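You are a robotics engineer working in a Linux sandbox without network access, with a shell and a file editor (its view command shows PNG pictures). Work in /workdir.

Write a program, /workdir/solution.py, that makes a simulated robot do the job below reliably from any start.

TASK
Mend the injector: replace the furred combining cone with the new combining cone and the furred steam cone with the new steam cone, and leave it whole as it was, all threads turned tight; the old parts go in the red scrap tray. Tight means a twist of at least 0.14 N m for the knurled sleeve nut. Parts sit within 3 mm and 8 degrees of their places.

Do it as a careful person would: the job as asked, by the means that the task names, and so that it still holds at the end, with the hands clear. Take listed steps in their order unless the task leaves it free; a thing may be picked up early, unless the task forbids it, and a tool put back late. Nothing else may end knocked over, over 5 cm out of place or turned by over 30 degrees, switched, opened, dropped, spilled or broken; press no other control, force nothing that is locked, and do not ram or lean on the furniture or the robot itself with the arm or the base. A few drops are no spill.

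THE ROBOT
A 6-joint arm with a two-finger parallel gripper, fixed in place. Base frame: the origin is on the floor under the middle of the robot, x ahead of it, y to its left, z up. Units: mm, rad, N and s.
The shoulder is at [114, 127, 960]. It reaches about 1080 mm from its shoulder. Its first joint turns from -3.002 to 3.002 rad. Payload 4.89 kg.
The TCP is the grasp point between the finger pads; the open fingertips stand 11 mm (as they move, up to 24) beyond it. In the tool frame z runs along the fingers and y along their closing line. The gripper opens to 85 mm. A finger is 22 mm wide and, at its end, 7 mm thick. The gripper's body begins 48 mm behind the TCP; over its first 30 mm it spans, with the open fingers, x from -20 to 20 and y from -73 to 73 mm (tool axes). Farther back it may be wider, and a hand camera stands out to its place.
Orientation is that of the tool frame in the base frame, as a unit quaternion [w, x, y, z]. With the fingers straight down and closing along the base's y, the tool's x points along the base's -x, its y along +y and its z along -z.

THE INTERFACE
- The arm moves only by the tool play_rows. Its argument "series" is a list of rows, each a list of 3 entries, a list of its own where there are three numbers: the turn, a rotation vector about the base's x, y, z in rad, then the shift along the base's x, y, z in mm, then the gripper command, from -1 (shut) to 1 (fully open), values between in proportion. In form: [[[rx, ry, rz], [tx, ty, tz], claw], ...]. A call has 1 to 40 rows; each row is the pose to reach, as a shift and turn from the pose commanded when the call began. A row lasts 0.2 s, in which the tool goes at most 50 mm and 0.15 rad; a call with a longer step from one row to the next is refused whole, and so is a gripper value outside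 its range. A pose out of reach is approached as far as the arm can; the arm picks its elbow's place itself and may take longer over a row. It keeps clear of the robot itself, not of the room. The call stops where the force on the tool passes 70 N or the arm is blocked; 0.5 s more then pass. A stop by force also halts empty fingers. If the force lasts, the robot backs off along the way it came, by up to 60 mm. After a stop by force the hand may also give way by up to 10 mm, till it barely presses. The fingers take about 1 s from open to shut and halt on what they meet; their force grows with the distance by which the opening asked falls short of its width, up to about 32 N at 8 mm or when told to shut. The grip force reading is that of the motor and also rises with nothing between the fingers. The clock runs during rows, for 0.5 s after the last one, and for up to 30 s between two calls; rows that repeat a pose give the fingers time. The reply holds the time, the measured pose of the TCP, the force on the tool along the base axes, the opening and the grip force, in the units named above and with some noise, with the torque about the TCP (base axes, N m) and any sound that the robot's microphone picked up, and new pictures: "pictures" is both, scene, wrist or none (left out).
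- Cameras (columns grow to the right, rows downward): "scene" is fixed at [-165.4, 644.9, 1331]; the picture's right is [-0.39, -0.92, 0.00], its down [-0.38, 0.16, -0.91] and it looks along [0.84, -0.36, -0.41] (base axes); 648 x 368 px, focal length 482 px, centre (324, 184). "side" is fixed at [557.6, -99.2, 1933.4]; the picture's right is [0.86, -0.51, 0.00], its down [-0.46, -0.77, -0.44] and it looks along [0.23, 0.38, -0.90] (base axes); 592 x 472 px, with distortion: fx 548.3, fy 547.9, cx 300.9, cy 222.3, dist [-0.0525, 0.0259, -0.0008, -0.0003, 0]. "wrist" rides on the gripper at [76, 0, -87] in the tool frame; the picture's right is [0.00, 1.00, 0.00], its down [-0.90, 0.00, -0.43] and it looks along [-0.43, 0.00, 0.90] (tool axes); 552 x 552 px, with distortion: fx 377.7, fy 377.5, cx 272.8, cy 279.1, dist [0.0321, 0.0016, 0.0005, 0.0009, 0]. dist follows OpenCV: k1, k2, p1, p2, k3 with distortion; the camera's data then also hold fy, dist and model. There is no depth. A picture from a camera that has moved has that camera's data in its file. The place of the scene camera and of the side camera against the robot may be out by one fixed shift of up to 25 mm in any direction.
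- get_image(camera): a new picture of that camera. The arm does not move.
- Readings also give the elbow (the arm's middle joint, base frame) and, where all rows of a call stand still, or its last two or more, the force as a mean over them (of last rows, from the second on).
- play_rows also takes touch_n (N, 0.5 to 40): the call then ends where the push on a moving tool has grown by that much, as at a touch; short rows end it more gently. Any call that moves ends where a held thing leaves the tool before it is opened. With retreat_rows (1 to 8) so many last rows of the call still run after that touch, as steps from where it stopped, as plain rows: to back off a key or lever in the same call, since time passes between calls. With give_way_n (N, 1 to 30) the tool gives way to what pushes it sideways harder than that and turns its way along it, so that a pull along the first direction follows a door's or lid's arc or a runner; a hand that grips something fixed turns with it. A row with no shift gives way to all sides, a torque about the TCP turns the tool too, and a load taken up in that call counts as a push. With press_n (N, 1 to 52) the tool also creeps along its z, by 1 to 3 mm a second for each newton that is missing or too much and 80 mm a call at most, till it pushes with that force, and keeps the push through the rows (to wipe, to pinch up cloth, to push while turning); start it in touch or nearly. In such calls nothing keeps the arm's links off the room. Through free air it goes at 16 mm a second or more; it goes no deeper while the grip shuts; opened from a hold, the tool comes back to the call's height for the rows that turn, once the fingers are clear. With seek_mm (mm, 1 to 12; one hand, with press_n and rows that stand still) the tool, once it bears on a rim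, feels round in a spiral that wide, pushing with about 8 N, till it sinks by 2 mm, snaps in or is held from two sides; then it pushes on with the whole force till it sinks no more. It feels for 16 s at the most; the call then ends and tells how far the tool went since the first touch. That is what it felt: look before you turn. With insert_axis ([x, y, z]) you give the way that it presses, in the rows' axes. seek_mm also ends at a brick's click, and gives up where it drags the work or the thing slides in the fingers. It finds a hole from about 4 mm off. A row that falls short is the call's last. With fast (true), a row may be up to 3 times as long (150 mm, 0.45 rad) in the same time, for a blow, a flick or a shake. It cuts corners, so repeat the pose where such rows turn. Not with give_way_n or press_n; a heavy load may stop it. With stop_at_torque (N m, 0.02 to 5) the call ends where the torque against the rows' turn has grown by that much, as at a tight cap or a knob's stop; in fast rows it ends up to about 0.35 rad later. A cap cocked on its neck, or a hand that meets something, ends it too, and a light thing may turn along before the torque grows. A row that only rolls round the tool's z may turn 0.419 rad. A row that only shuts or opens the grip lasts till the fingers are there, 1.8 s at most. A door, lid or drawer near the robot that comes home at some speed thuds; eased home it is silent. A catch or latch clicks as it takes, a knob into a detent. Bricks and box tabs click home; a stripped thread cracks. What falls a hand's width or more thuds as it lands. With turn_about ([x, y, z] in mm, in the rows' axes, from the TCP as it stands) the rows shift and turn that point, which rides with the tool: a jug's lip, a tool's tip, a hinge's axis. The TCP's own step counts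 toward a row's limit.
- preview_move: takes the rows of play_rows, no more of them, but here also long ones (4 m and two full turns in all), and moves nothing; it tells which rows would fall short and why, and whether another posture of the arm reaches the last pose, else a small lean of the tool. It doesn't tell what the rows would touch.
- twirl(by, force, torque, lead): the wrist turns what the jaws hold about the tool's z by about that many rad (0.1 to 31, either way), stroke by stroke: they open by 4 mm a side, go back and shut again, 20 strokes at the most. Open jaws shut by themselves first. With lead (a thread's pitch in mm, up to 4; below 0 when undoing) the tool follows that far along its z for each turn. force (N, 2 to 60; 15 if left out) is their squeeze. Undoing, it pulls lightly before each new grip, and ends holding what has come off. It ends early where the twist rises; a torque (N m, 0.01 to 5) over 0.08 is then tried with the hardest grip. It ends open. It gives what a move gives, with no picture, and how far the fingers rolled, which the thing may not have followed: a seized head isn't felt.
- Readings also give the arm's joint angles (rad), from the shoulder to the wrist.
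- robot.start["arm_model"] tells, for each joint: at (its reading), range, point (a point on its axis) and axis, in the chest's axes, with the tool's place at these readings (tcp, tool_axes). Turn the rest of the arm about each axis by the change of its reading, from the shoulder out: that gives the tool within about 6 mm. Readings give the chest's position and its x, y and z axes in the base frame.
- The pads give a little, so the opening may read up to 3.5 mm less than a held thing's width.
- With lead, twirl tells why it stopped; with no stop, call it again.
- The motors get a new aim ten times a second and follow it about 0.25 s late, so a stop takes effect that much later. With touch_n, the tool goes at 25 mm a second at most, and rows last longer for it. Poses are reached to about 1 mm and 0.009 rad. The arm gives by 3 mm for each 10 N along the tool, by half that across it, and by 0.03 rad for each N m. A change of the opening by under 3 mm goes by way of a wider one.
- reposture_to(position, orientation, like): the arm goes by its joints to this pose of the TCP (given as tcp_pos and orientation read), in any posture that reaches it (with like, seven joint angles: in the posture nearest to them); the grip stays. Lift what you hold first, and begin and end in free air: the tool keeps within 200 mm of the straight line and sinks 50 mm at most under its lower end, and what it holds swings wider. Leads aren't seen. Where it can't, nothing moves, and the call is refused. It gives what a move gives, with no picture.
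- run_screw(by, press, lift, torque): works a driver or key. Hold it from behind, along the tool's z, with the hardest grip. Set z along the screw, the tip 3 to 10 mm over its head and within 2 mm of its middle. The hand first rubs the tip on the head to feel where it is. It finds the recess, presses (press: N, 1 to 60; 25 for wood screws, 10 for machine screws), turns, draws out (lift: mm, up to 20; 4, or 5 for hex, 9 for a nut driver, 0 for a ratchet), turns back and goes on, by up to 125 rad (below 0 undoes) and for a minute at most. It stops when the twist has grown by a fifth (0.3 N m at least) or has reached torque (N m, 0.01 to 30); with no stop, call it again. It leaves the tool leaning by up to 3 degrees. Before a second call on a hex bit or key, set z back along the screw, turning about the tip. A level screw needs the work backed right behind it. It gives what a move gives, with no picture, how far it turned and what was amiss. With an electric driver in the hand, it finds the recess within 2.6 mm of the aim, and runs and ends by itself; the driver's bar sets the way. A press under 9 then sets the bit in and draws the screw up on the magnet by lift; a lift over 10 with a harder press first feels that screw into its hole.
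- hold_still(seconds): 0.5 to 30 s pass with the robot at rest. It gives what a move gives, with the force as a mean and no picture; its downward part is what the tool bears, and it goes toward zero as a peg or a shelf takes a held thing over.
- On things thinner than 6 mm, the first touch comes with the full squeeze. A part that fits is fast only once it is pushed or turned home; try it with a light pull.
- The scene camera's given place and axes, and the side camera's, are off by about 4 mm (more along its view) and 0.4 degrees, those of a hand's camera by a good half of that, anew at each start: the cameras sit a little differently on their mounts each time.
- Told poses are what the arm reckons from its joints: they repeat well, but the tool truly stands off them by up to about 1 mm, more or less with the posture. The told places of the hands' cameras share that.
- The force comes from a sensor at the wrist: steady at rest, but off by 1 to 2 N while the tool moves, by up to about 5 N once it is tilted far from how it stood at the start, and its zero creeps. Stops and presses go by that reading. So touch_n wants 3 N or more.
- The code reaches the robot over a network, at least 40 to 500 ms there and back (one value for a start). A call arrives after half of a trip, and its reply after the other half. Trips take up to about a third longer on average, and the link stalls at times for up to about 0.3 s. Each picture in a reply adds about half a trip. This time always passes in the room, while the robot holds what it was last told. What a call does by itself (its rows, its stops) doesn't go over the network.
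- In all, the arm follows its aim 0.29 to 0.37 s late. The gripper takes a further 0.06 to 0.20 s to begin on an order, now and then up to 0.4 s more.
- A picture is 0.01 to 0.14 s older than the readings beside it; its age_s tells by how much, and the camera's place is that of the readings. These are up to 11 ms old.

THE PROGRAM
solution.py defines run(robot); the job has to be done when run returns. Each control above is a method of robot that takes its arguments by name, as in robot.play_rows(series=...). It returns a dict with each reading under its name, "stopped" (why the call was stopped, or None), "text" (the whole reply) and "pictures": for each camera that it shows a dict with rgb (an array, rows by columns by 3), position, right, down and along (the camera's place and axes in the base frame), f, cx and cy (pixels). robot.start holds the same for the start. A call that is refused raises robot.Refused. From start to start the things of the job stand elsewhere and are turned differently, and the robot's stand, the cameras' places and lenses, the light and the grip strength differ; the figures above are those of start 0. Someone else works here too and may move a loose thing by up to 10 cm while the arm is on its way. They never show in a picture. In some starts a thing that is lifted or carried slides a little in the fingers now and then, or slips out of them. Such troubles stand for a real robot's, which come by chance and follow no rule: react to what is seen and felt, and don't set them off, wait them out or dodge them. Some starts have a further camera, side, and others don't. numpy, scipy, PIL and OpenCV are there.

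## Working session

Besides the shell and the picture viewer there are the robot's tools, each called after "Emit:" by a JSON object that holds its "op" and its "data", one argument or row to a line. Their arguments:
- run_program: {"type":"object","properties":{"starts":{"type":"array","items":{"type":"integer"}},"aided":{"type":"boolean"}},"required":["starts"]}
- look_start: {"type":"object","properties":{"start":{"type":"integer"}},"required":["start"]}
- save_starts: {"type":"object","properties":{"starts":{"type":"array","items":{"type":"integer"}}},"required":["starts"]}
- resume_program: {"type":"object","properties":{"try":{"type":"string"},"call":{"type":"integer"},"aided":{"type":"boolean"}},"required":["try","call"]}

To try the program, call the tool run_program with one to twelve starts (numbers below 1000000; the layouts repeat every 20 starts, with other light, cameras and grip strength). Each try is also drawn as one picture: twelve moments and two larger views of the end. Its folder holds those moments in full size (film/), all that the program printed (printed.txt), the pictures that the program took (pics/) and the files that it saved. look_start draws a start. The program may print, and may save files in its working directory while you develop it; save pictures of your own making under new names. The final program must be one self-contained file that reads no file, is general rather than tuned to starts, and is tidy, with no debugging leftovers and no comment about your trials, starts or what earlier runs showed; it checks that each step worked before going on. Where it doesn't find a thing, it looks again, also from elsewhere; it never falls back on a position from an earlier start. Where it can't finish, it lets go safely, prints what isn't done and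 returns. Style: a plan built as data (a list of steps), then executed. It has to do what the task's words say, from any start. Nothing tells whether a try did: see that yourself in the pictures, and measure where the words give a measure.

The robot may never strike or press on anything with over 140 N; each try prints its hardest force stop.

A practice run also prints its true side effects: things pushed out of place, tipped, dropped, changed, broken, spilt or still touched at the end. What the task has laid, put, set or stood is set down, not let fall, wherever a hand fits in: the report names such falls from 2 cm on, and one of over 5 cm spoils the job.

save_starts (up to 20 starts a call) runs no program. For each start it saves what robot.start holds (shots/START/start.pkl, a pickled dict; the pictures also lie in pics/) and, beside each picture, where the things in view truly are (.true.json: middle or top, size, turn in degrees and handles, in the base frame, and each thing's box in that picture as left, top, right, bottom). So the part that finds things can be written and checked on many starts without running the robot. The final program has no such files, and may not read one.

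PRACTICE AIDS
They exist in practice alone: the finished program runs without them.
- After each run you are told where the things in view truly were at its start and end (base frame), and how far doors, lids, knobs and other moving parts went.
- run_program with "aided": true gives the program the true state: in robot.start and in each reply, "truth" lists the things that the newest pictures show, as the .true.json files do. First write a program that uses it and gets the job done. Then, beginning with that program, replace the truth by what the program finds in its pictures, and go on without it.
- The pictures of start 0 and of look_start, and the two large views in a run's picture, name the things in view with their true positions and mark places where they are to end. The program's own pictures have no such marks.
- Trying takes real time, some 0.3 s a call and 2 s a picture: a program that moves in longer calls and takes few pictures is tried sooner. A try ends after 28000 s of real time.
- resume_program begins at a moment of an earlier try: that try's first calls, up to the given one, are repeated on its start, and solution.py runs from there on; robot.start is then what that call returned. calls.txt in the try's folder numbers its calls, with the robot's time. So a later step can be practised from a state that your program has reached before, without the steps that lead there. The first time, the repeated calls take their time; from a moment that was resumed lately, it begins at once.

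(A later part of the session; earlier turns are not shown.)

```bash
cd /workdir && wc -l src/*.py && cat build.sh && cat src/1_model.py src/2_*.py
```

```text
  285 src/1_model.py
  369 src/2_vision.py
  123 src/3_bench.py
  159 src/4_arm.py
  186 src/5_planner.py
  408 src/6_job.py
   40 src/7_plan.py
 1570 total
#!/bin/bash
cd /workdir; cat src/[1-7]*.py > solution.py
for x in "$@"; do cat $x.py >> solution.py; done
python3 -c "import ast;ast.parse(open('solution.py').read())" && wc -l solution.py
"""Mend the injector: swap both furred cones for the new ones and screw the sleeve nut tight again.

The job is the list PLAN at the end of this file. Everything is found with the wrist camera, which
is calibrated on the injector itself; heights are confirmed by touch. Lengths are in mm, angles in
rad. A part's pose is the middle of its head's face and its axis, from the head towards the tip.
"""
import itertools
from collections import namedtuple
from dataclasses import dataclass
from functools import cached_property, lru_cache

import cv2
import numpy as np
from scipy.optimize import least_squares
from scipy.spatial.transform import Rotation

UP = np.array([0.0, 0.0, 1.0])
Pose = namedtuple("Pose", "at axis")
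ToolPose = namedtuple("ToolPose", "tcp axes")


class Mishap(Exception):
    """Something did not go as planned; the step can be tried again after a fresh look."""


# ---------------------------------------------------------------- the things of the job

@dataclass(frozen=True)
class Shape:
    """A turned part. Profiles and rings are (depth below the head's face, radius)."""
    pieces: tuple       # convex stretches of the profile, the head first
    rings: tuple        # circular edges that show on the head's face
    seat: float         # height of the head's face over the bench when the part is home
    depths: tuple = ()  # how far the fingertips may reach down the upright head, best first
    sag: float = 0.0    # how steeply the axis points down when the part lies on its side

    @property
    def head(self):
        return self.pieces[0][-1][0]

    @property
    def radius(self):
        return self.pieces[0][-1][1]

    @property
    def length(self):
        return self.pieces[-1][-1][0]

    @property
    def width(self):
        return 2 * self.radius


SLEEVE = Shape(pieces=(((0, 11.3), (2.3, 13.5), (42, 13.6)),),
               rings=((0, 11.3), (0, 3.0)), seat=112, depths=(32, 24, 16))
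COMBINING = Shape(pieces=(((0, 7.0), (0.5, 7.5), (13, 7.5)), ((13, 5.2), (20, 5.2), (28, 3.3))),
                  rings=((0, 7.0), (0, 5.0), (1.2, 3.9)), seat=92, depths=(11, 9, 7), sag=0.26)
STEAM = Shape(pieces=(((0, 4.9), (1.2, 6.0), (15, 6.0)), ((15, 3.6), (22, 2.2))),
              rings=((0, 4.9), (0, 3.8), (1.4, 2.4), (1.2, 6.0)), seat=107, depths=(12, 9, 7))
CASTING = Shape(pieces=(((0, 9.0), (3, 11.5), (53, 13.0)),),
                rings=((0, 9.0), (0, 6.4), (1.2, 5.3)), seat=79, depths=(15,))
BRANCHES = Shape(pieces=(((0, 9.0), (84, 9.0)),), rings=(), seat=54)  # they run along the injector's base

Part = namedtuple("Part", "name shape colour")
BODY = Part("injector body", CASTING, "brass")
NUT = Part("sleeve nut", SLEEVE, "brass")
OLD_STEAM = Part("furred steam cone", STEAM, "furred")
OLD_COMBINING = Part("furred combining cone", COMBINING, "furred")
NEW_STEAM = Part("new steam cone", STEAM, "brass")
NEW_COMBINING = Part("new combining cone", COMBINING, "brass")
PARTS = (NUT, OLD_STEAM, OLD_COMBINING, NEW_STEAM, NEW_COMBINING)

Slab = namedtuple("Slab", "name colour length width height")
TRAY = Slab("scrap tray", "red", 150, 110, 28)
BASE = Slab("injector base", "blue", 110, 80, 26)
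BOARD = Slab("cone board", "pale", 150, 90, 10)
TRAY_FLOOR = 4
TRAY_WALL = 4.5
BOARD_SOCKETS = ((0, 10, 21), (45, 11.5, 26))  # (place along the board, radius, height)
LEDGE = 30                                     # height of the rim of the lathe's blue chip tray
TALL = 300                                     # height given to whatever is not recognised

STROKE = 4.4          # how far the hand turns the nut between two grips
THREAD_LEAD = 0.16    # mm that the nut travels for each rad
SCREWING_PUSH = 3     # mm by which the hand aims below the nut that it screws down
MOST_STROKES = 14
SNUG_TORQUE = 0.08    # N m at which quick turning gives way to slow tightening
TIGHT_TORQUE = 0.19   # N m; the job asks for 0.14 at least
LAST_NIP = 0.1        # a further turn that makes up for the hand's springing back at a stop
TOUCH_FORCE = 4       # N
SEATING_FORCE = 8     # N
HOVER = 52            # height over a grip from which the hand comes straight down
JAW_GAP = 8           # by how much the fingers open wider than what they pass
FLOOR_GAP = 1.5       # between the fingertips and the surface on which a part lies
MOST_CANT = 0.9       # largest angle between fingers and cone at which it can still be fitted
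LEAST_CLARITY = 0.07
LEAST_OVERLAP = 0.7
ATTEMPTS = 8


# ---------------------------------------------------------------- geometry

def unit(vector):
    return vector / np.linalg.norm(vector, axis=-1, keepdims=True)


def level(angle):
    """Horizontal unit vector(s) with the given heading."""
    return np.stack([np.cos(angle), np.sin(angle), np.zeros_like(angle, dtype=float)], axis=-1)


def heading(vector):
    return np.arctan2(vector[..., 1], vector[..., 0])


def wrap(angle):
    return (angle + np.pi) % (2 * np.pi) - np.pi


def grid(*ranges):
    return np.array(list(itertools.product(*ranges)), dtype=float)


def tool_axes(yaw, lean=0.0):
    """Tool pointing down with its camera facing along yaw; lean swings the fingers that way."""
    yaw, lean = np.broadcast_arrays(np.asarray(yaw, float), np.asarray(lean, float))
    y = level(yaw + np.pi / 2)
    z = level(yaw) * np.sin(lean)[..., None] - UP * np.cos(lean)[..., None]
    return np.stack([np.cross(y, z), y, z], axis=-1)


def spokes(axis, count):
    """Unit vectors all round the axis (or axes), at right angles to it."""
    first = unit(np.cross(axis, [0.31, 0.89, 0.33]))
    second = np.cross(axis, first)
    angles = np.linspace(0, 2 * np.pi, count, endpoint=False)[:, None]
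    return first[..., None, :] * np.cos(angles) + second[..., None, :] * np.sin(angles)


def outline(shape, pose):
    """Points on each convex piece of a part."""
    around = spokes(pose.axis, 16)
    return [np.concatenate([pose.at + depth * pose.axis + radius * around for depth, radius in piece])
            for piece in shape.pieces]


def middle(shape, pose):
    return pose.at + pose.axis * shape.length / 2


def underside(shape, pose):
    return min(pose.at[2] + depth * pose.axis[2] - radius * np.hypot(pose.axis[0], pose.axis[1])
               for piece in shape.pieces for depth, radius in piece)


def crest(shape, pose):
    """The point over a part's middle that is level with its top."""
    return np.append(middle(shape, pose)[:2], np.concatenate(outline(shape, pose))[:, 2].max())


def resting(shape, centre, axis, floor):
    """Pose of a part that rests on a level surface with its middle over a given spot."""
    at = np.array([centre[0], centre[1], 0.0]) - axis * shape.length / 2
    return Pose(at + UP * (floor - underside(shape, Pose(at, axis))), axis)


def lying_axis(angle, sag):
    return level(angle) * np.cos(sag) - UP * np.sin(sag)


def is_on_end(pose):
    return abs(pose.axis[2]) > 0.8


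def is_upright(pose):
    return pose.axis[2] < -0.8


def climb(score, start, steps, halvings):
    """Pattern search for the best of score, which rates a batch of parameter rows."""
    best, steps = np.array(start, float), np.array(steps, float)
    moves = np.vstack([np.eye(len(best))[steps > 0], -np.eye(len(best))[steps > 0]])
    top = score(best[None])[0]
    for _ in range(halvings):
        for _ in range(8):
            trials = best + moves * steps
            scores = score(trials)
            if scores.max() <= top:
                break
            best, top = trials[scores.argmax()], scores.max()
        steps /= 2
    return best, top


# ---------------------------------------------------------------- the hand

PAD_HALF_WIDTH = 11
PAD_LENGTH = 38
FINGER_THICKNESS = 7.5


def fingertip(opening):
    """How far the fingertips stand beyond the TCP; they swing on links as the hand shuts."""
    return np.sqrt(57.2 ** 2 - (opening / 2 - 5.5) ** 2) - 32.7


def kept_above(tools, floor, opening):
    """The poses, raised where a fingertip's corner would come too near a floor."""
    reaches = tools.axes[..., 2, :] * (PAD_HALF_WIDTH, opening / 2 + FINGER_THICKNESS, fingertip(opening))
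    lowest = tools.tcp[..., 2] - np.abs(reaches).sum(axis=-1)
    return shifted(tools, UP * np.maximum(floor + FLOOR_GAP - lowest, 0)[..., None])


def hand_boxes(opening):
    """Boxes (lower corner, upper corner) in the tool frame that hold the fingers and their links."""
    half, tip = opening / 2, fingertip(opening)
    one_side = [((-11, half, tip - 7), (11, half + FINGER_THICKNESS, tip)),
                ((-11, half, tip - PAD_LENGTH), (11, half + 13, tip - 7)),
                ((-20, half, tip - 54), (20, half + 32, tip - PAD_LENGTH)),
                ((-22, 0, -100), (22, 76, min(tip - 54, -40)))]
    return one_side + [((low[0], -high[1], low[2]), (high[0], -low[1], high[2])) for low, high in one_side]


@lru_cache(maxsize=None)
def hand_points(*openings):
    """Points on the outside of the hand at these openings, dense on the fingers and padded farther back."""
    camera, plug = ((38, -24, -122), (105, 24, -76)), ((-61, -24, -124), (-33, 24, -74))
    pads = [box for opening in openings for box in hand_boxes(opening) if box[1][2] > -10]
    links = [box for box in hand_boxes(max(openings)) if box not in pads]
    points = [43 * spokes(UP, 14) - UP * back for back in (95, 130, 170, 210, 250, 290)]
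    for boxes, spacing, faces in ((pads, 4, 2), (links + [camera, plug], 20, 1)):
        for low, high in boxes:
            lattice = grid(*[np.linspace(a, b, int(np.ceil((b - a) / spacing)) + 1) for a, b in zip(low, high)])
            points.append(lattice[(np.isclose(lattice, low) | np.isclose(lattice, high)).sum(axis=1) >= faces])
    return np.concatenate(points).astype(np.float32)


class Hold(namedtuple("Hold", "at axis width")):
    """A part in the hand: its pose in the tool frame and its width between the fingers."""

    @property
    def jaws(self):
        return self.width + JAW_GAP

    @property
    def cant(self):
        return np.arccos(np.clip(self.axis[2], -1, 1))


def straight_hold(width, depth):
    """The hold on a head in line with the fingers, whose tips reach that far down it."""
    return Hold(UP * (fingertip(width) - depth), UP, width)


def hold_of(tool, shape, pose):
    """The hold on a part, by its sides or by its ends, once the fingers have centred and squared it."""
    centre, axis = (middle(shape, pose) - tool.tcp) @ tool.axes, pose.axis @ tool.axes
    kept, width = ((0, 1, 0), shape.length) if abs(axis[1]) > 0.7 else ((1, 0, 1), shape.width)
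    axis = unit(axis * kept)
    return Hold(centre * (1, 0, 1) - axis * shape.length / 2, axis, width)


def held_pose(tool, hold):
    return Pose(tool.tcp + tool.axes @ hold.at, tool.axes @ hold.axis)


def frame(first, second):
    return np.stack(np.broadcast_arrays(first, second, np.cross(first, second)), axis=-1)


def carrying(hold, pose, across):
    """The tool pose(s) that bring a held part to a pose, with a side of the hand along a line across the part."""
    side = np.array([1.0, 0, 0] if hold.axis[1] else [0, 1.0, 0])
    axes = frame(pose.axis, across) @ frame(hold.axis, side).T
    return ToolPose(pose.at - axes @ hold.at, axes)


def shifted(tool, shift):
    return ToolPose(tool.tcp + shift, tool.axes)


def entry(batch, index):
    return type(batch)(*(field[index] for field in batch))


# ---------------------------------------------------------------- pictures

class Optics:
    """What is learnt about the wrist camera: its colour cast and the error (shift, turn) of its mount."""

    def __init__(self, picture):
        log = np.log(cv2.blur(picture["rgb"], (5, 5)).reshape(-1, 3) + 6.0)
        chroma = log - log[:, 1:2]
        grey = np.abs(chroma).max(axis=1) < 0.2
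        self.cast = np.median(chroma[grey & (log[:, 1] > np.percentile(log[grey, 1], 40))], axis=0)
        self.mount = np.zeros(6)


class View:
    """One undistorted, colour-balanced wrist picture."""

    def __init__(self, picture, tool, opening, optics):
        self.tool, self.opening, self.optics = tool, opening, optics
        self.lens = np.array([[picture["f"], 0, picture["cx"]],
                              [0, picture.get("fy", picture["f"]), picture["cy"]], [0, 0, 1]])
        self.told_position = np.array(picture["position"], float)
        self.told_axes = np.column_stack([picture["right"], picture["down"], picture["along"]])
        rgb = cv2.undistort(picture["rgb"], self.lens, np.array(picture.get("dist", [0] * 5), float))
        self.log = np.log(cv2.GaussianBlur(rgb.astype(np.float32), (0, 0), 0.6) + 6) - optics.cast.astype(np.float32)
        smooth = cv2.GaussianBlur(self.log, (0, 0), 0.6)
        self.bright = smooth[..., 1]
        self.yellowness = smooth[..., 1] - smooth[..., 2]
        self.redness = smooth[..., 0] - smooth[..., 1]
        self.place_camera()

    def place_camera(self):
        self.position = self.told_position + self.told_axes @ self.optics.mount[:3]
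        self.axes = self.told_axes @ Rotation.from_rotvec(self.optics.mount[3:]).as_matrix()

    def pixels(self, points):
        seen = (points - self.position) @ (self.axes @ self.lens.T)
        return seen[..., :2] / np.maximum(seen[..., 2:], 1.0)

    def mm_per_pixel(self, point):
        return max((point - self.position) @ self.axes[:, 2], 1.0) / self.lens[0, 0]

    def sample(self, image, points):
        flat = self.pixels(points).astype(np.float32).reshape(-1, 2)
        rows = np.resize(flat, (len(flat) // 1024 + 1, 1024, 2))
        values = cv2.remap(image, rows, None, cv2.INTER_LINEAR)
        return values.reshape(-1, *image.shape[2:])[:len(flat)].reshape(points.shape[:-1] + image.shape[2:])

    def flatten(self, image, area, height):
        """The image laid out on a level plane, on the cells of an Area."""
        cells = np.column_stack([[area.step, 0, 0], [0, area.step, 0],
                                 np.append(area.corner, height) - self.position])
        seen = self.lens @ self.axes.T @ cells
        return cv2.warpPerspective(image.astype(np.float32), seen, (area.size, area.size),
                                   flags=cv2.INTER_LINEAR | cv2.WARP_INVERSE_MAP)

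    def shows(self, point):
        return self.sample(self.free, point[None])[0] > 0.5

    def share(self, colour, points):
        """How much of the colour there is on those of the points that show."""
        shown = self.sample(self.free, points)
        return (self.sample(getattr(self, colour).astype(np.float32), points) * shown).sum() / (shown.sum() + 1e-6)

    @cached_property
    def free(self):
        """1 where the picture shows the room, 0 on its border and where the hand hides it."""
< truncated lines 365-367 >
...elf.opening):
            corners = grid(*zip(np.array(low) - 2.5, np.array(high) + 2.5))
            pixels = self.pixels(self.tool.tcp + corners @ self.tool.axes.T)
            cv2.fillConvexPoly(mask, cv2.convexHull(np.clip(pixels, -3000, 3000).astype(np.int32)), 0)
        return mask.astype(np.float32)

    def uncovered(self, things):
        """Like free, but also 0 on these things, given as (shape, pose)."""
        mask = self.free.copy()
        for shape, pose in things:
            pixels = np.clip(self.pixels(np.concatenate(outline(shape, pose))), -3000, 3000)
            hull = cv2.convexHull(pixels.astype(np.int32))
            cv2.polylines(cv2.fillConvexPoly(mask, hull, 0), [hull], True, 0, 5)
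        return mask

    @cached_property
    def wood(self):
        warmth = self.yellowness + self.redness
        return (warmth > 0.075) & (self.yellowness > -0.04) & (self.redness > 0.04) & (self.redness < 0.4)

    @cached_property
    def red(self):
        return (self.redness > 0.4) & (self.yellowness < 0.22)

    @cached_property
    def blue(self):
        return (self.yellowness < -0.22) & (self.redness < -0.18)

    @cached_property
    def pale(self):
        wood = self.wood & (self.yellowness < 0.4) & (self.free > 0)
        if wood.sum() < 500:
            return wood
        return wood & (self.bright > np.percentile(self.bright[wood], 30) + 0.55)

    @cached_property
    def brass(self):
        """0 to 1: how much yellower than the wood round it a pixel is, or whether it glints."""
        plain = (self.wood & (self.yellowness < 0.36)).astype(np.float32)
        share = cv2.blur(plain, (61, 61)) + 0.02
        background = (cv2.blur(self.yellowness * plain, (61, 61)) + 0.02 * 0.18) / share
        yellow = np.clip((self.yellowness - background - 0.08) / 0.26, 0, 1)
        yellow *= (self.redness < 0.7) | (self.yellowness > 0.55)
        glint = (self.bright > 5.45) & (self.redness < 0.04) & (self.yellowness > 0.08)
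        return cv2.morphologyEx(np.maximum(yellow, glint).astype(np.float32), cv2.MORPH_CLOSE, disc(2))

    @cached_property
    def furred(self):
        """0 to 1: how well a pixel matches the grey-green of scale, which the scrap tray tints red."""
        in_tray = cv2.morphologyEx(self.red.astype(np.uint8), cv2.MORPH_CLOSE, np.ones((71, 71)), borderValue=0)
        tint = 0.26 * in_tray * (self.yellowness < 0.12)
        grey = np.clip((0.03 + tint - self.redness) / 0.06, 0, 1) * (self.redness > -0.3)
        return (grey * np.clip((self.yellowness + 0.2) / 0.1, 0, 1)).astype(np.float32)


class Area:
    """A square of cells on the bench; arrays over it are indexed [y, x]."""

    def __init__(self, centre, reach, step):
        self.step, self.size = step, int(2 * reach / step)
        self.corner = np.array(centre[:2], float) - reach

    def cells(self, points):
        return (np.asarray(points)[..., :2] - self.corner) / self.step

    def places(self, cells):
        return self.corner + np.asarray(cells) * self.step

    def look_up(self, values, points, *leading):
        cells = np.clip(np.rint(self.cells(points)), 0, self.size - 1).astype(int)
        return values[(*leading, cells[..., 1], cells[..., 0])]


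def blobs(mask, least_area):
    contours, _ = cv2.findContours(mask.astype(np.uint8), cv2.RETR_EXTERNAL, cv2.CHAIN_APPROX_SIMPLE)
    return [contour for contour in contours if cv2.contourArea(contour) >= least_area]


def disc(radius):
    return cv2.getStructuringElement(cv2.MORPH_ELLIPSE, (2 * radius + 1, 2 * radius + 1))


# ---------------------------------------------------------------- finding slabs

class Placed(namedtuple("Placed", "centre yaw")):
    """Where a slab stands: the middle of its foot and the heading of its long side."""

    def points(self, places):
        """Points of its foot, given by their places along and across it."""
        return self.centre + places @ level(self.yaw + np.array([0, np.pi / 2]))

    def rim(self, length, width):
        square = grid(*[np.linspace(-0.5, 0.5, 13)] * 2)
        return self.points(square[np.abs(square).max(axis=1) == 0.5] * (length, width))


def footprints(views, slab, area, bench):
    """Per cell: how many views show the slab's colour both at its foot and top, and how many could."""
    votes = np.zeros((2, area.size, area.size), np.float32)
    for view in views:
        solid = np.zeros(view.bright.shape, np.uint8)
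        mask = cv2.morphologyEx(getattr(view, slab.colour).astype(np.uint8), cv2.MORPH_OPEN, disc(1))
        for contour in blobs(mask, 150):
            slab_sized = cv2.minEnclosingCircle(contour)[1] < 0.8 * slab.length * view.lens[0, 0] / (view.position[2] - bench)
            cv2.drawContours(solid, [cv2.convexHull(contour) if slab_sized else contour], -1, 1, cv2.FILLED)
        for count, image in zip(votes, (solid * view.free, view.free)):
            count += np.minimum(*[view.flatten(image, area, bench + rise) for rise in (0, slab.height)])
    return votes


def find_slab(views, slab, area, bench):
    """Where a rectangle of the slab's colour and size stands, or None."""
    shown, seen = footprints(views, slab, area, bench)
    least = min(len(views), 2) - 0.5
    mask = ((shown > 0.6 * seen) & (shown > least)).astype(np.uint8)
    mask = cv2.morphologyEx(mask, cv2.MORPH_CLOSE, disc(int(6 / area.step)))
    found = []
    for contour in blobs(mask, 0.35 * slab.length * slab.width / area.step ** 2):
        cell, sides, degrees = cv2.minAreaRect(contour)
        placed = Placed(np.append(area.places(cell), bench), np.radians(degrees + 90 * (sides[1] > sides[0])))
        if area.look_up(seen > least, placed.rim(slab.length + 30, slab.width + 30)).mean() > 0.6:
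            found.append((np.abs((np.sort(sides) + 1) * area.step - (slab.width, slab.length)).sum(), placed))
    misfit, placed = min(found, key=lambda fit: fit[0], default=(np.inf, None))
    return placed if misfit < 30 else None


def find_bench_height(views, area, heights):
    """The height at which two views agree best on a tray-sized red patch, or None."""
    def agreement(height):
        if find_slab(views, TRAY, area, height) is None:
            return 0.0
        shown, seen = footprints(views, TRAY, area, height)
        return (shown > 1.5).sum() / ((shown > 0.5) & (seen > 1.5)).sum()

    agreements = [agreement(height) for height in heights]
    return heights[int(np.argmax(agreements))] if max(agreements) > 0.6 else None


# ---------------------------------------------------------------- finding parts

def ring_strength(view, faces, rings):
    """Mean strength (0 to 1) of the picture's edges on the rings of an upright part, for a batch of places."""
    around, gap = spokes(UP, 32), 0.9 * view.mm_per_pixel(faces.mean(axis=0))
    strengths = []
    for depth, radius in rings:
        centres = faces[:, None] - depth * UP
        inner, outer = (view.sample(view.log, centres + (radius + side) * around) for side in (-gap, gap))
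        step = np.linalg.norm(inner - outer, axis=-1)
        strengths.append((step / (step + 0.3)).mean(axis=-1))
    return np.mean(strengths, axis=0)


def spot_rings(view, shape, guess, reach):
    """Middle of an upright part's face, sought at the height of guess, and how clear it stands out."""
    def strength(shifts):
        return ring_strength(view, guess + np.pad(shifts, ((0, 0), (0, 1))), shape.rings)

    step = 1.2 * view.mm_per_pixel(guess)
    line = np.arange(-reach, reach + step, step)
    shifts = grid(line, line)
    strengths = strength(shifts)
    shift, top = climb(strength, shifts[strengths.argmax()], (step / 2, step / 2), 4)
    return guess + np.append(shift, 0), top - np.median(strengths)


def triangulate(views, spots, height, doubt):
    """The point where the sight lines to the spots meet, near a height; and their worst miss."""
    rows, values = [UP[None] * 0.3 / doubt], [[height * 0.3 / doubt]]
    for view, spot in zip(views, spots):
        sight = unit(spot - view.position)
        rows.append(np.eye(3) - np.outer(sight, sight))
        values.append(rows[-1] @ spot)
    point = np.linalg.lstsq(np.vstack(rows), np.concatenate(values), rcond=None)[0]
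    return point, max(np.linalg.norm(row @ point - value) for row, value in zip(rows[1:], values[1:]))


def solve_mount(views, pixels, point, height_doubt):
    """Correct the camera's mount so that one point explains the pixels; gives the point and misfit."""
    mount = views[0].optics.mount

    def residuals(values):
        mount[:] = values[3:]
        errors = []
        for view, pixel in zip(views, pixels):
            view.place_camera()
            errors.append((view.pixels(values[:3]) - pixel) * view.mm_per_pixel(point) / 0.15)
        return np.concatenate(errors + [values[3:6] / 3, values[6:] / 0.005, [(values[2] - point[2]) / height_doubt]])

    best = least_squares(residuals, np.concatenate([point, mount]), x_scale=[1] * 6 + [0.005] * 3).x
    return best[:3], 0.15 * np.abs(residuals(best)[:2 * len(views)]).max()


class Silhouettes:
    """Compares a part's outline with the patches of its colour round one place in several views."""
    SIZE = 112

    def __init__(self, views, part, centre, others):
        self.shape, self.patches = part.shape, []
        for view in views:
            if not view.shows(centre):
                continue
            zoom = view.mm_per_pixel(centre) * self.SIZE / (2.4 * part.shape.length)
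            offset = self.SIZE / 2 - zoom * view.pixels(centre)
            warp = np.column_stack([zoom * np.eye(2), offset])
            trust = view.uncovered(others) * np.where(view.wood | view.red, 1, 0.35 + 0.65 * getattr(view, part.colour))
            colour, weight = (cv2.warpAffine(image.astype(np.float32), warp, (self.SIZE, self.SIZE))
                              for image in (getattr(view, part.colour), trust))
            self.patches.append((view, zoom, offset, colour, weight, (2 * colour - 1) * weight))

    def masks(self, pose):
        pieces = outline(self.shape, pose)
        for view, zoom, offset, *_ in self.patches:
            mask = np.zeros((self.SIZE, self.SIZE), np.uint8)
            for piece in pieces:
                pixels = (16 * (view.pixels(piece) * zoom + offset)).astype(np.int32)
                cv2.fillConvexPoly(mask, cv2.convexHull(pixels), 1, shift=4)
            yield mask

    def pose(self, placing):
        """The pose for a placing: where the part's middle is, what it rests on, its heading and its sag."""
        x, y, floor, angle, sag = placing
        return resting(self.shape, (x, y), lying_axis(angle, sag), floor)

    def gains(self, placings):
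        return np.array([sum(float((mask * patch[-1]).sum()) for mask, patch in zip(self.masks(self.pose(placing)), self.patches))
                         for placing in placings])

    def improve(self, placings, steps, halvings):
        return np.array([climb(self.gains, placing, steps, halvings)[0] for placing in placings])

    def overlap(self, pose):
        """Share of the outline and of the colour round it that coincide, in the better views."""
        shares = []
        for mask, (*_, colour, weight, _) in zip(self.masks(pose), self.patches):
            near = cv2.dilate(mask, disc(12))
            shares.append((mask * colour * weight).sum() / (np.maximum(mask, near * colour) * weight + 1e-6).sum())
        return float(np.mean(sorted(shares)[len(shares) // 3:]))


def fit_part(views, part, centre, floors, others):
    """Best pose of a part near centre, standing on either end, lying or else leaning; and its overlap."""
    shape, silhouettes = part.shape, Silhouettes(views, part, centre, others)
    if len(silhouettes.patches) < min(len(views), 2):
        return None, 0.0
    fits = []
    for sag, floor in itertools.product({np.pi / 2, -np.pi / 2, 0.0, shape.sag}, floors):
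        placings = silhouettes.improve([(*centre[:2], floor, 0, sag)], (4, 4, 0, 0, 0), 1)
        turning = 0.2 * (abs(sag) < 1)
        if turning:
            both_ways = placings + np.arange(0, 2 * np.pi, np.pi / 8).reshape(2, -1, 1) * (0, 0, 0, 1, 0)
            placings = both_ways[:, sum(map(silhouettes.gains, both_ways)).argmax()]
        fits += list(silhouettes.improve(placings, (2, 2, 0, turning, 0), 4))
    at_rest = fits[silhouettes.gains(fits).argmax()]
    leaning = silhouettes.improve([at_rest], (2, 2, 2, 0.2, 0.2), 4)[0]
    doubts = (0.0, 0.07 if leaning[2] > min(floors) - 2 else 1.0)
    poses = map(silhouettes.pose, (at_rest, leaning))
    return max(((pose, silhouettes.overlap(pose) - doubt) for pose, doubt in zip(poses, doubts)), key=lambda fit: fit[1])


def knurling(view, pose):
    """How ribbed the sleeve nut looks where the pose has its knurled band."""
    across = unit(np.cross(pose.axis, view.position - pose.at))
    angles = np.linspace(-0.8, 0.8, 44)[:, None]
    arc = SLEEVE.radius * (np.cross(across, pose.axis) * np.cos(angles) + across * np.sin(angles))
    band = pose.at + np.arange(8, 19)[:, None, None] * pose.axis + arc
    return np.abs(np.diff(view.sample(view.bright, band).mean(axis=0), 2)).mean()


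def right_way_round(views, pose):
    """The sleeve nut's outline is alike both ways round; its knurl or its flat face tells which holds."""
    ways = (pose, Pose(pose.at + SLEEVE.length * pose.axis, -pose.axis))
    if not is_on_end(pose):
        return max(ways, key=lambda way: sum(knurling(view, way) for view in views))
    upright, upended = sorted(ways, key=lambda way: way.axis[2])
    face = upright.at + np.arange(5, 10)[:, None, None] * spokes(UP, 24)
    return upright if np.median([view.sample(view.bright, face).std() for view in views]) < 0.18 else upended


def colour_spots(views, colour, bench, others):
    """Points at which several views agree on a small patch of the colour, the clearest first."""
    sights = []
    for index, view in enumerate(views):
        mask = (getattr(view, colour) * view.uncovered(others) > 0.5).astype(np.uint8)
        mask = cv2.morphologyEx(mask, cv2.MORPH_CLOSE, disc(2))
        for pixel, radius in map(cv2.minEnclosingCircle, blobs(cv2.morphologyEx(mask, cv2.MORPH_OPEN, disc(1)), 20)):
            if radius < 36:
                sights.append((index, view.position, unit(view.axes @ np.linalg.solve(view.lens, (*pixel, 1)))))
    if not sights:
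        return []
    owners, eyes, rays = map(np.array, zip(*sights))
    heights = bench + np.arange(6, 150, 4)[:, None]
    points = (eyes + rays * ((heights - eyes[:, 2]) / rays[:, 2])[..., None]).reshape(-1, 3)
    agreement = np.clip(1 - np.linalg.norm(np.cross(points[:, None] - eyes, rays), axis=-1) / 9, 0, 1)
    spots = []
    while True:
        support = sum(agreement[:, owners == index].max(axis=1) for index in set(owners))
        if support.max() < 1.4:
            return spots
        spots.append(points[support.argmax()])
        agreement[:, agreement[support.argmax()] > 0] = 0
```

```bash
cd /workdir && cat src/3_*.py src/4_*.py
```

```text
# ---------------------------------------------------------------- the map of the bench

Post = namedtuple("Post", "top radius")  # an upright cylinder; top is the middle of its upper end


class Bench:
    """What stands where, from a survey: level prisms for large things and posts for small ones."""
    HEIGHT_WEIGHT = 3  # heights are known better than outlines, so a gap above a thing counts more

    def __init__(self, views, centre, height, earlier=None):
        self.views, self.height, self.area = views, height, Area(centre, 480, 1.5)
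        self.slabs = {slab: find_slab(views, slab, self.area, height) or earlier and earlier.slabs[slab]
                      for slab in (TRAY, BASE, BOARD)}
        for slab in (TRAY, BASE):
            if self.slabs[slab] is None:
                raise Mishap(f"the {slab.name} is not in view")
        self.top = earlier.top if earlier else SLEEVE.seat  # of the uppermost face on the injector, over the bench
        foot, along = self.slabs[BASE].centre, level(self.slabs[BASE].yaw)
        self.fixtures = [(part.shape, Pose(foot + UP * part.shape.seat, -UP)) for part in (BODY, NEW_COMBINING, NEW_STEAM)]
        self.fixtures.append((BRANCHES, Pose(foot + UP * BRANCHES.seat - along * BRANCHES.length / 2, along)))
        self.map_prisms()
        self.sockets = self.find_sockets()
        self.loose = [Post(spot + UP * 18, 10) for colour in ("brass", "furred") for spot in self.spots(colour, self.fixtures)]

    def spots(self, colour, others):
        """Where small things of this colour lie about, apart from those already known."""
        return [spot for spot in colour_spots(self.views, colour, self.height, others)
                if self.area.look_up(self.searchable, spot) and spot[2] < self.floors(spot).max() + 48]

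    def rectangle(self, slab, length, width):
        mask = np.zeros((self.area.size,) * 2, np.uint8)
        if self.slabs[slab] is not None:
            corners = self.slabs[slab].rim(length, width)
            cv2.fillConvexPoly(mask, cv2.convexHull((16 * self.area.cells(corners)).astype(np.int32)), 1, shift=4)
        return mask > 0

    def distance_to(self, mask):
        return np.minimum(cv2.distanceTransform((~mask).astype(np.uint8), cv2.DIST_L2, 5), 1000) * self.area.step

    def large_patches(self, mask, radius):
        """Those patches of the mask that are somewhere as wide as a disc of this radius."""
        mask = cv2.morphologyEx(mask.astype(np.uint8), cv2.MORPH_OPEN, disc(2))
        _, labels = cv2.connectedComponents(mask)
        return np.isin(labels, np.unique(labels[self.distance_to(mask == 0) > radius]))

    def depth_behind_edge(self, wood):
        """Per cell: how far it lies behind the bench's straight front edge."""
        places = self.area.places(np.moveaxis(np.indices(wood.shape)[::-1], 0, -1))
        normals = level(heading(self.slabs[BASE].centre) + np.arange(-0.9, 0.9, 0.015))[:, :2]
        edges, inner = np.percentile(places[wood][::17] @ normals.T, (0.5, 8), axis=0)
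        best = np.argmin(inner - edges)
        return places @ normals[best] - edges[best]

    def map_prisms(self):
        seen, wood, bluish = sum(np.array([view.flatten(view.free * mask, self.area, self.height)
                                           for mask in (1, view.wood, view.yellowness < -0.15)]) for view in self.views)
        plain = self.large_patches((wood > 0.6 * seen) & (seen > 0.9), 20)
        self.depth = depth = self.depth_behind_edge(plain)
        tray, base, board = (self.rectangle(slab, slab.length, slab.width) for slab in (TRAY, BASE, BOARD))
        inside = self.rectangle(TRAY, TRAY.length - 2 * TRAY_WALL, TRAY.width - 2 * TRAY_WALL)
        pipes = self.rectangle(BASE, BRANCHES.length, 2 * BRANCHES.radius + 4)
        off_slabs = self.distance_to(tray | base | board) > 12
        strange = self.large_patches((wood < 0.7) & (depth > 5) & off_slabs, 15)
        _, regions = cv2.connectedComponents((~strange).astype(np.uint8))
        beyond = regions != self.area.look_up(regions, self.slabs[BASE].centre)
        ledge = (self.distance_to(~beyond) < 40) & (self.distance_to(self.large_patches(bluish > np.maximum(0.7 * seen, 1.5), 12)) < 15)
        prisms = ((TRAY_FLOOR, tray), (TRAY.height, tray & ~inside), (BASE.height, base),
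                  (BRANCHES.seat + BRANCHES.radius, pipes), (BOARD.height, board), (LEDGE, beyond), (TALL, beyond & ~ledge))
        self.rises = np.array([rise for rise, _ in prisms], np.float32)
        self.distances = np.stack([self.distance_to(mask) - self.distance_to(~mask) for _, mask in prisms], axis=-1)
        self.spare = np.minimum(self.distance_to(~plain), np.minimum(depth, self.distances.min(axis=-1)))
        self.searchable = (depth > -5) & ~beyond & ~pipes

    def find_sockets(self):
        """The board's sockets; of its two ways round, the one that puts them on dark holes."""
        board = self.slabs[BOARD]
        if board is None:
            return []
        ways = [[Post(board.centre + way * along * level(board.yaw) + UP * rise, radius)
                 for along, radius, rise in BOARD_SOCKETS] for way in (1, -1)]
        views = [view for view in self.views if all(view.shows(posts[-1].top) for posts in ways)]
        return min(ways, key=lambda posts: sum(view.sample(view.bright, posts[-1].top + 2 * spokes(UP, 8)).mean()
                                               for view in views))

    def floors(self, spot):
        """Heights of the level surfaces on which something at this spot may rest."""
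        gaps = self.area.look_up(self.distances, spot)
        rises = [rise for rise, gap in zip(self.rises, gaps) if gap < 8 and rise < TRAY.height]
        return self.height + np.array(rises + ([0] if gaps[:-2].min() > -8 else []), float)

    def in_tray(self, point):
        return self.area.look_up(self.distances, point)[0] < 0

    def bare_radius(self, places):
        """How far the bench is bare round each place."""
        return np.min([self.area.look_up(self.spare, places)]
                      + [np.hypot(*(places - post.top)[:, :2].T) - post.radius for post in self.loose], axis=0)

    def forget_loose(self, point, radius):
        self.loose = [post for post in self.loose if np.hypot(*(post.top - point)[:2]) > radius]

    def clearance(self, points, target=None):
        """Distance of each point from all that stands here, bar the posts at the target."""
        rise = self.HEIGHT_WEIGHT * (points[..., 2] - self.height)
        over = rise[..., None] - self.HEIGHT_WEIGHT * self.rises
        least = np.minimum(rise, np.maximum(self.area.look_up(self.distances, points), over).min(axis=-1))
        column = Post(self.slabs[BASE].centre + UP * (self.top + 8), SLEEVE.radius + 1.5)
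        for top, radius in self.sockets + self.loose + [column]:
            if target is None or np.hypot(*(top - target)[:2]) > radius - 3:
                beside = np.hypot(points[..., 0] - top[0], points[..., 1] - top[1]) - radius
                least = np.minimum(least, np.maximum(beside, self.HEIGHT_WEIGHT * (points[..., 2] - top[2])))
        return least

    def sight_room(self, eyes, target):
        """How closely the line of sight from each eye to a target passes by other things."""
        lines = target + unit(eyes - target)[..., None, :] * np.arange(6, 150, 6)[:, None]
        return self.clearance(lines, target).min(axis=-1)

    def tray_spots(self):
        """Points on the tray's floor, well inside its walls; the empty ones, if there are any."""
        spots = self.slabs[TRAY].points(grid((-28, 28, 0), (0, -15, 15))) + UP * TRAY_FLOOR
        return [spot for spot in spots if self.clearance(spot + UP * 10) > 18] or spots

# ---------------------------------------------------------------- the arm

Posture = namedtuple("Posture", "slack turn roll joints")
Load = namedtuple("Load", "part hold")


class Reach:
    """The arm's kinematics in closed form, with its sizes taken from the robot's own model."""
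    NEAREST = 270  # with the forearm's end any nearer, the elbow swings back into the robot's body

    def __init__(self, start):
        model = start["arm_model"]
        points, axes = np.array(model["point"]), np.array(model["axis"])
        base, shoulder, _, elbow, forearm, wrist, flange = points
        self.origin = np.array(start["chest position"]) + base @ np.array(start["chest axes"])
        self.length = sum(np.linalg.norm(np.cross(link, axes[1])) for link in (elbow - shoulder, forearm - elbow))
        self.offset = (wrist - base) @ axes[1]
        self.link = abs((flange - wrist) @ axes[5])
        self.hand = (np.array(model["tcp"]) - wrist) @ axes[6]
        self.roll_limit = model["range"][6][1]

    def posture(self, tool):
        """Reach to spare, first and last joint angle, and the places of the three wrist joints."""
        x, z = tool.axes[..., 0], tool.axes[..., 2]
        wrist = tool.tcp - self.hand * z - self.origin
        radius = np.maximum(np.hypot(wrist[..., 0], wrist[..., 1]), self.offset)
        turn = heading(wrist) - np.arcsin(self.offset / radius)
        side = level(turn + np.pi / 2)
        inward = unit(np.cross(side, z))
        forearm = wrist + self.link * inward - self.offset * side
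        roll = np.arctan2((np.cross(inward, x) * z).sum(axis=-1), (inward * x).sum(axis=-1))
        joints = self.origin + np.stack([wrist, wrist + self.link * inward, forearm], axis=-2)
        slack = np.minimum(self.length - np.linalg.norm(forearm, axis=-1),
                           np.linalg.norm(forearm[..., :2], axis=-1) - self.NEAREST)
        return Posture(slack, turn, roll, joints)

    def above(self, tool, rise):
        """The pose raised by rise, or by as much as the arm can reach."""
        while rise > 0 and self.posture(shifted(tool, UP * rise)).slack < 3:
            rise -= 2
        return shifted(tool, UP * rise)

    def blendable(self, tool):
        """A pose as place, tilt and yaw; the yaw is wound so that the wrist stays in its range."""
        swing = np.cross(-UP, tool.axes[:, 2])
        tilt = swing / np.sinc(np.arccos(np.clip(-tool.axes[2, 2], -1, 1)) / np.pi)
        yaw = heading(Rotation.from_rotvec(-tilt).apply(tool.axes[:, 1])) - np.pi / 2
        posture = self.posture(tool)
        wound = posture.turn - posture.roll
        return np.array([*tool.tcp, *tilt[:2], wound + wrap(yaw - wound)])


def path_through(corners):
    """Tool poses, one row of motion apart, through blendable poses; it lingers at each corner."""
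    states = []
    for start, end in zip(corners, corners[1:]):
        change = end - start
        rows = int(np.ceil(max(np.linalg.norm(change[:3]) / 36, (np.hypot(*change[3:5]) + abs(change[5])) / 0.135)))
        if rows:
            states += list(np.linspace(start, end, rows + 1)[1:]) + [end]
    states = np.array(states or corners[-1:])
    tilts = Rotation.from_rotvec(np.pad(states[:, 3:5], ((0, 0), (0, 1)))).as_matrix()
    return ToolPose(states[:, :3], tilts @ tool_axes(states[:, 5]))


class Arm:
    """The robot's controls, the newest readings and what the hand holds."""
    STILL = (np.zeros(3), np.zeros(3))
    GIVE = 0.3  # mm for each N along the tool

    def __init__(self, robot):
        self.robot, self.reading = robot, robot.start
        self.claw, self.load = 1.0, None
        self.eye = (np.array(robot.start["pictures"]["wrist"]["position"]) - self.tool.tcp) @ self.tool.axes
        self.aim = self.tool.tcp  # where the TCP was last told to be; friction and loads keep it a little off that

    @property
    def tool(self):
        w, x, y, z = self.reading["orientation"]
        return ToolPose(np.array(self.reading["tcp_pos"], float), Rotation.from_quat([x, y, z, w]).as_matrix())

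    @property
    def opening(self):
        return self.reading["gripper_width"]

    def command(self, control, **arguments):
        """Make one call; gives why it stopped early, or None."""
        try:
            self.reading = getattr(self.robot, control)(**arguments)
        except self.robot.Refused as refusal:
            raise Mishap(f"a move was refused ({refusal})") from refusal
        return self.reading["stopped"]

    def play(self, rows, **options):
        series = [[np.asarray(turn).tolist(), np.asarray(shift).tolist(), self.claw] for turn, shift in rows]
        stopped = self.command("play_rows", series=series, **options)
        self.aim = self.tool.tcp if stopped else self.aim + series[-1][1]
        if self.load and stopped:
            self.command("hold_still", seconds=0.6)
        if self.load and not self.spans(self.load.hold, 4):
            part, hold = self.load
            self.set_opening(hold.jaws)
            raise Mishap(f"the {part.name} slipped out of the fingers")
        return stopped

    def spans(self, hold, tolerance):
        return abs(self.opening - hold.width) < tolerance

    def follow(self, path):
        while len(path.tcp):
            start = self.tool
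            turns = Rotation.from_matrix(path.axes[:40] @ start.axes.T).as_rotvec()
            count = np.append(np.linalg.norm(turns, axis=1) > 2.8, True).argmax()
            if stopped := self.play(zip(turns[:count], path.tcp[:count] - start.tcp)):
                raise Mishap(f"a move was stopped ({stopped})")
            if np.linalg.norm(self.tool.tcp - path.tcp[count - 1]) > 8:
                raise Mishap("the arm fell short of its goal")
            path = entry(path, slice(count, None))

    def slide_to(self, goal, step, **options):
        """Line up with the goal, then go straight up or down to it; gives why it stopped, or None."""
        start = self.tool
        turn, shift = Rotation.from_matrix(goal.axes @ start.axes.T).as_rotvec(), goal.tcp - start.tcp
        count = int(np.clip(np.ceil(abs(shift[2]) / step), 1, 38))
        return self.play([(turn, shift * (1, 1, share)) for share in np.linspace(0, 1, count + 1)], **options)

    def feel_to(self, goal, step):
        """Go down to the goal unless something is touched; tells whether it was."""
        return self.slide_to(goal, step, touch_n=TOUCH_FORCE) is not None

    def press(self, force, **options):
        self.play([self.STILL] * 6, press_n=force, insert_axis=[0, 0, -1], **options)
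        self.aim = np.append(self.aim[:2], self.tool.tcp[2] - force * self.GIVE)

    def set_opening(self, opening):
        self.load, claw = None, float(np.clip(opening / 42.5 - 1, -1, 1))
        if claw != self.claw:
            self.claw = claw
            self.play([self.STILL])

    def roll(self, start, angle, rise, rows, **options):
        """Aim at a start, then turn the hand about the upright while it rises; gives why it stopped, or None."""
        return self.play([(UP * angle * share, start + UP * rise * share - self.aim)
                          for share in np.linspace(0, 1, rows)], **options)

    def gives_to_pull(self):
        """Pull lightly upwards; the hand stays up only if what it holds comes along."""
        before = self.tool.tcp[2]
        self.play([(np.zeros(3), UP * rise) for rise in (1.2, 2.4, 3.6)])
        if self.tool.tcp[2] > before + 2:
            return True
        self.play([(np.zeros(3), -UP * 3.6)])
        return False

    def picture(self):
        self.play([self.STILL], pictures="wrist")
        return self.reading["pictures"]["wrist"]
```

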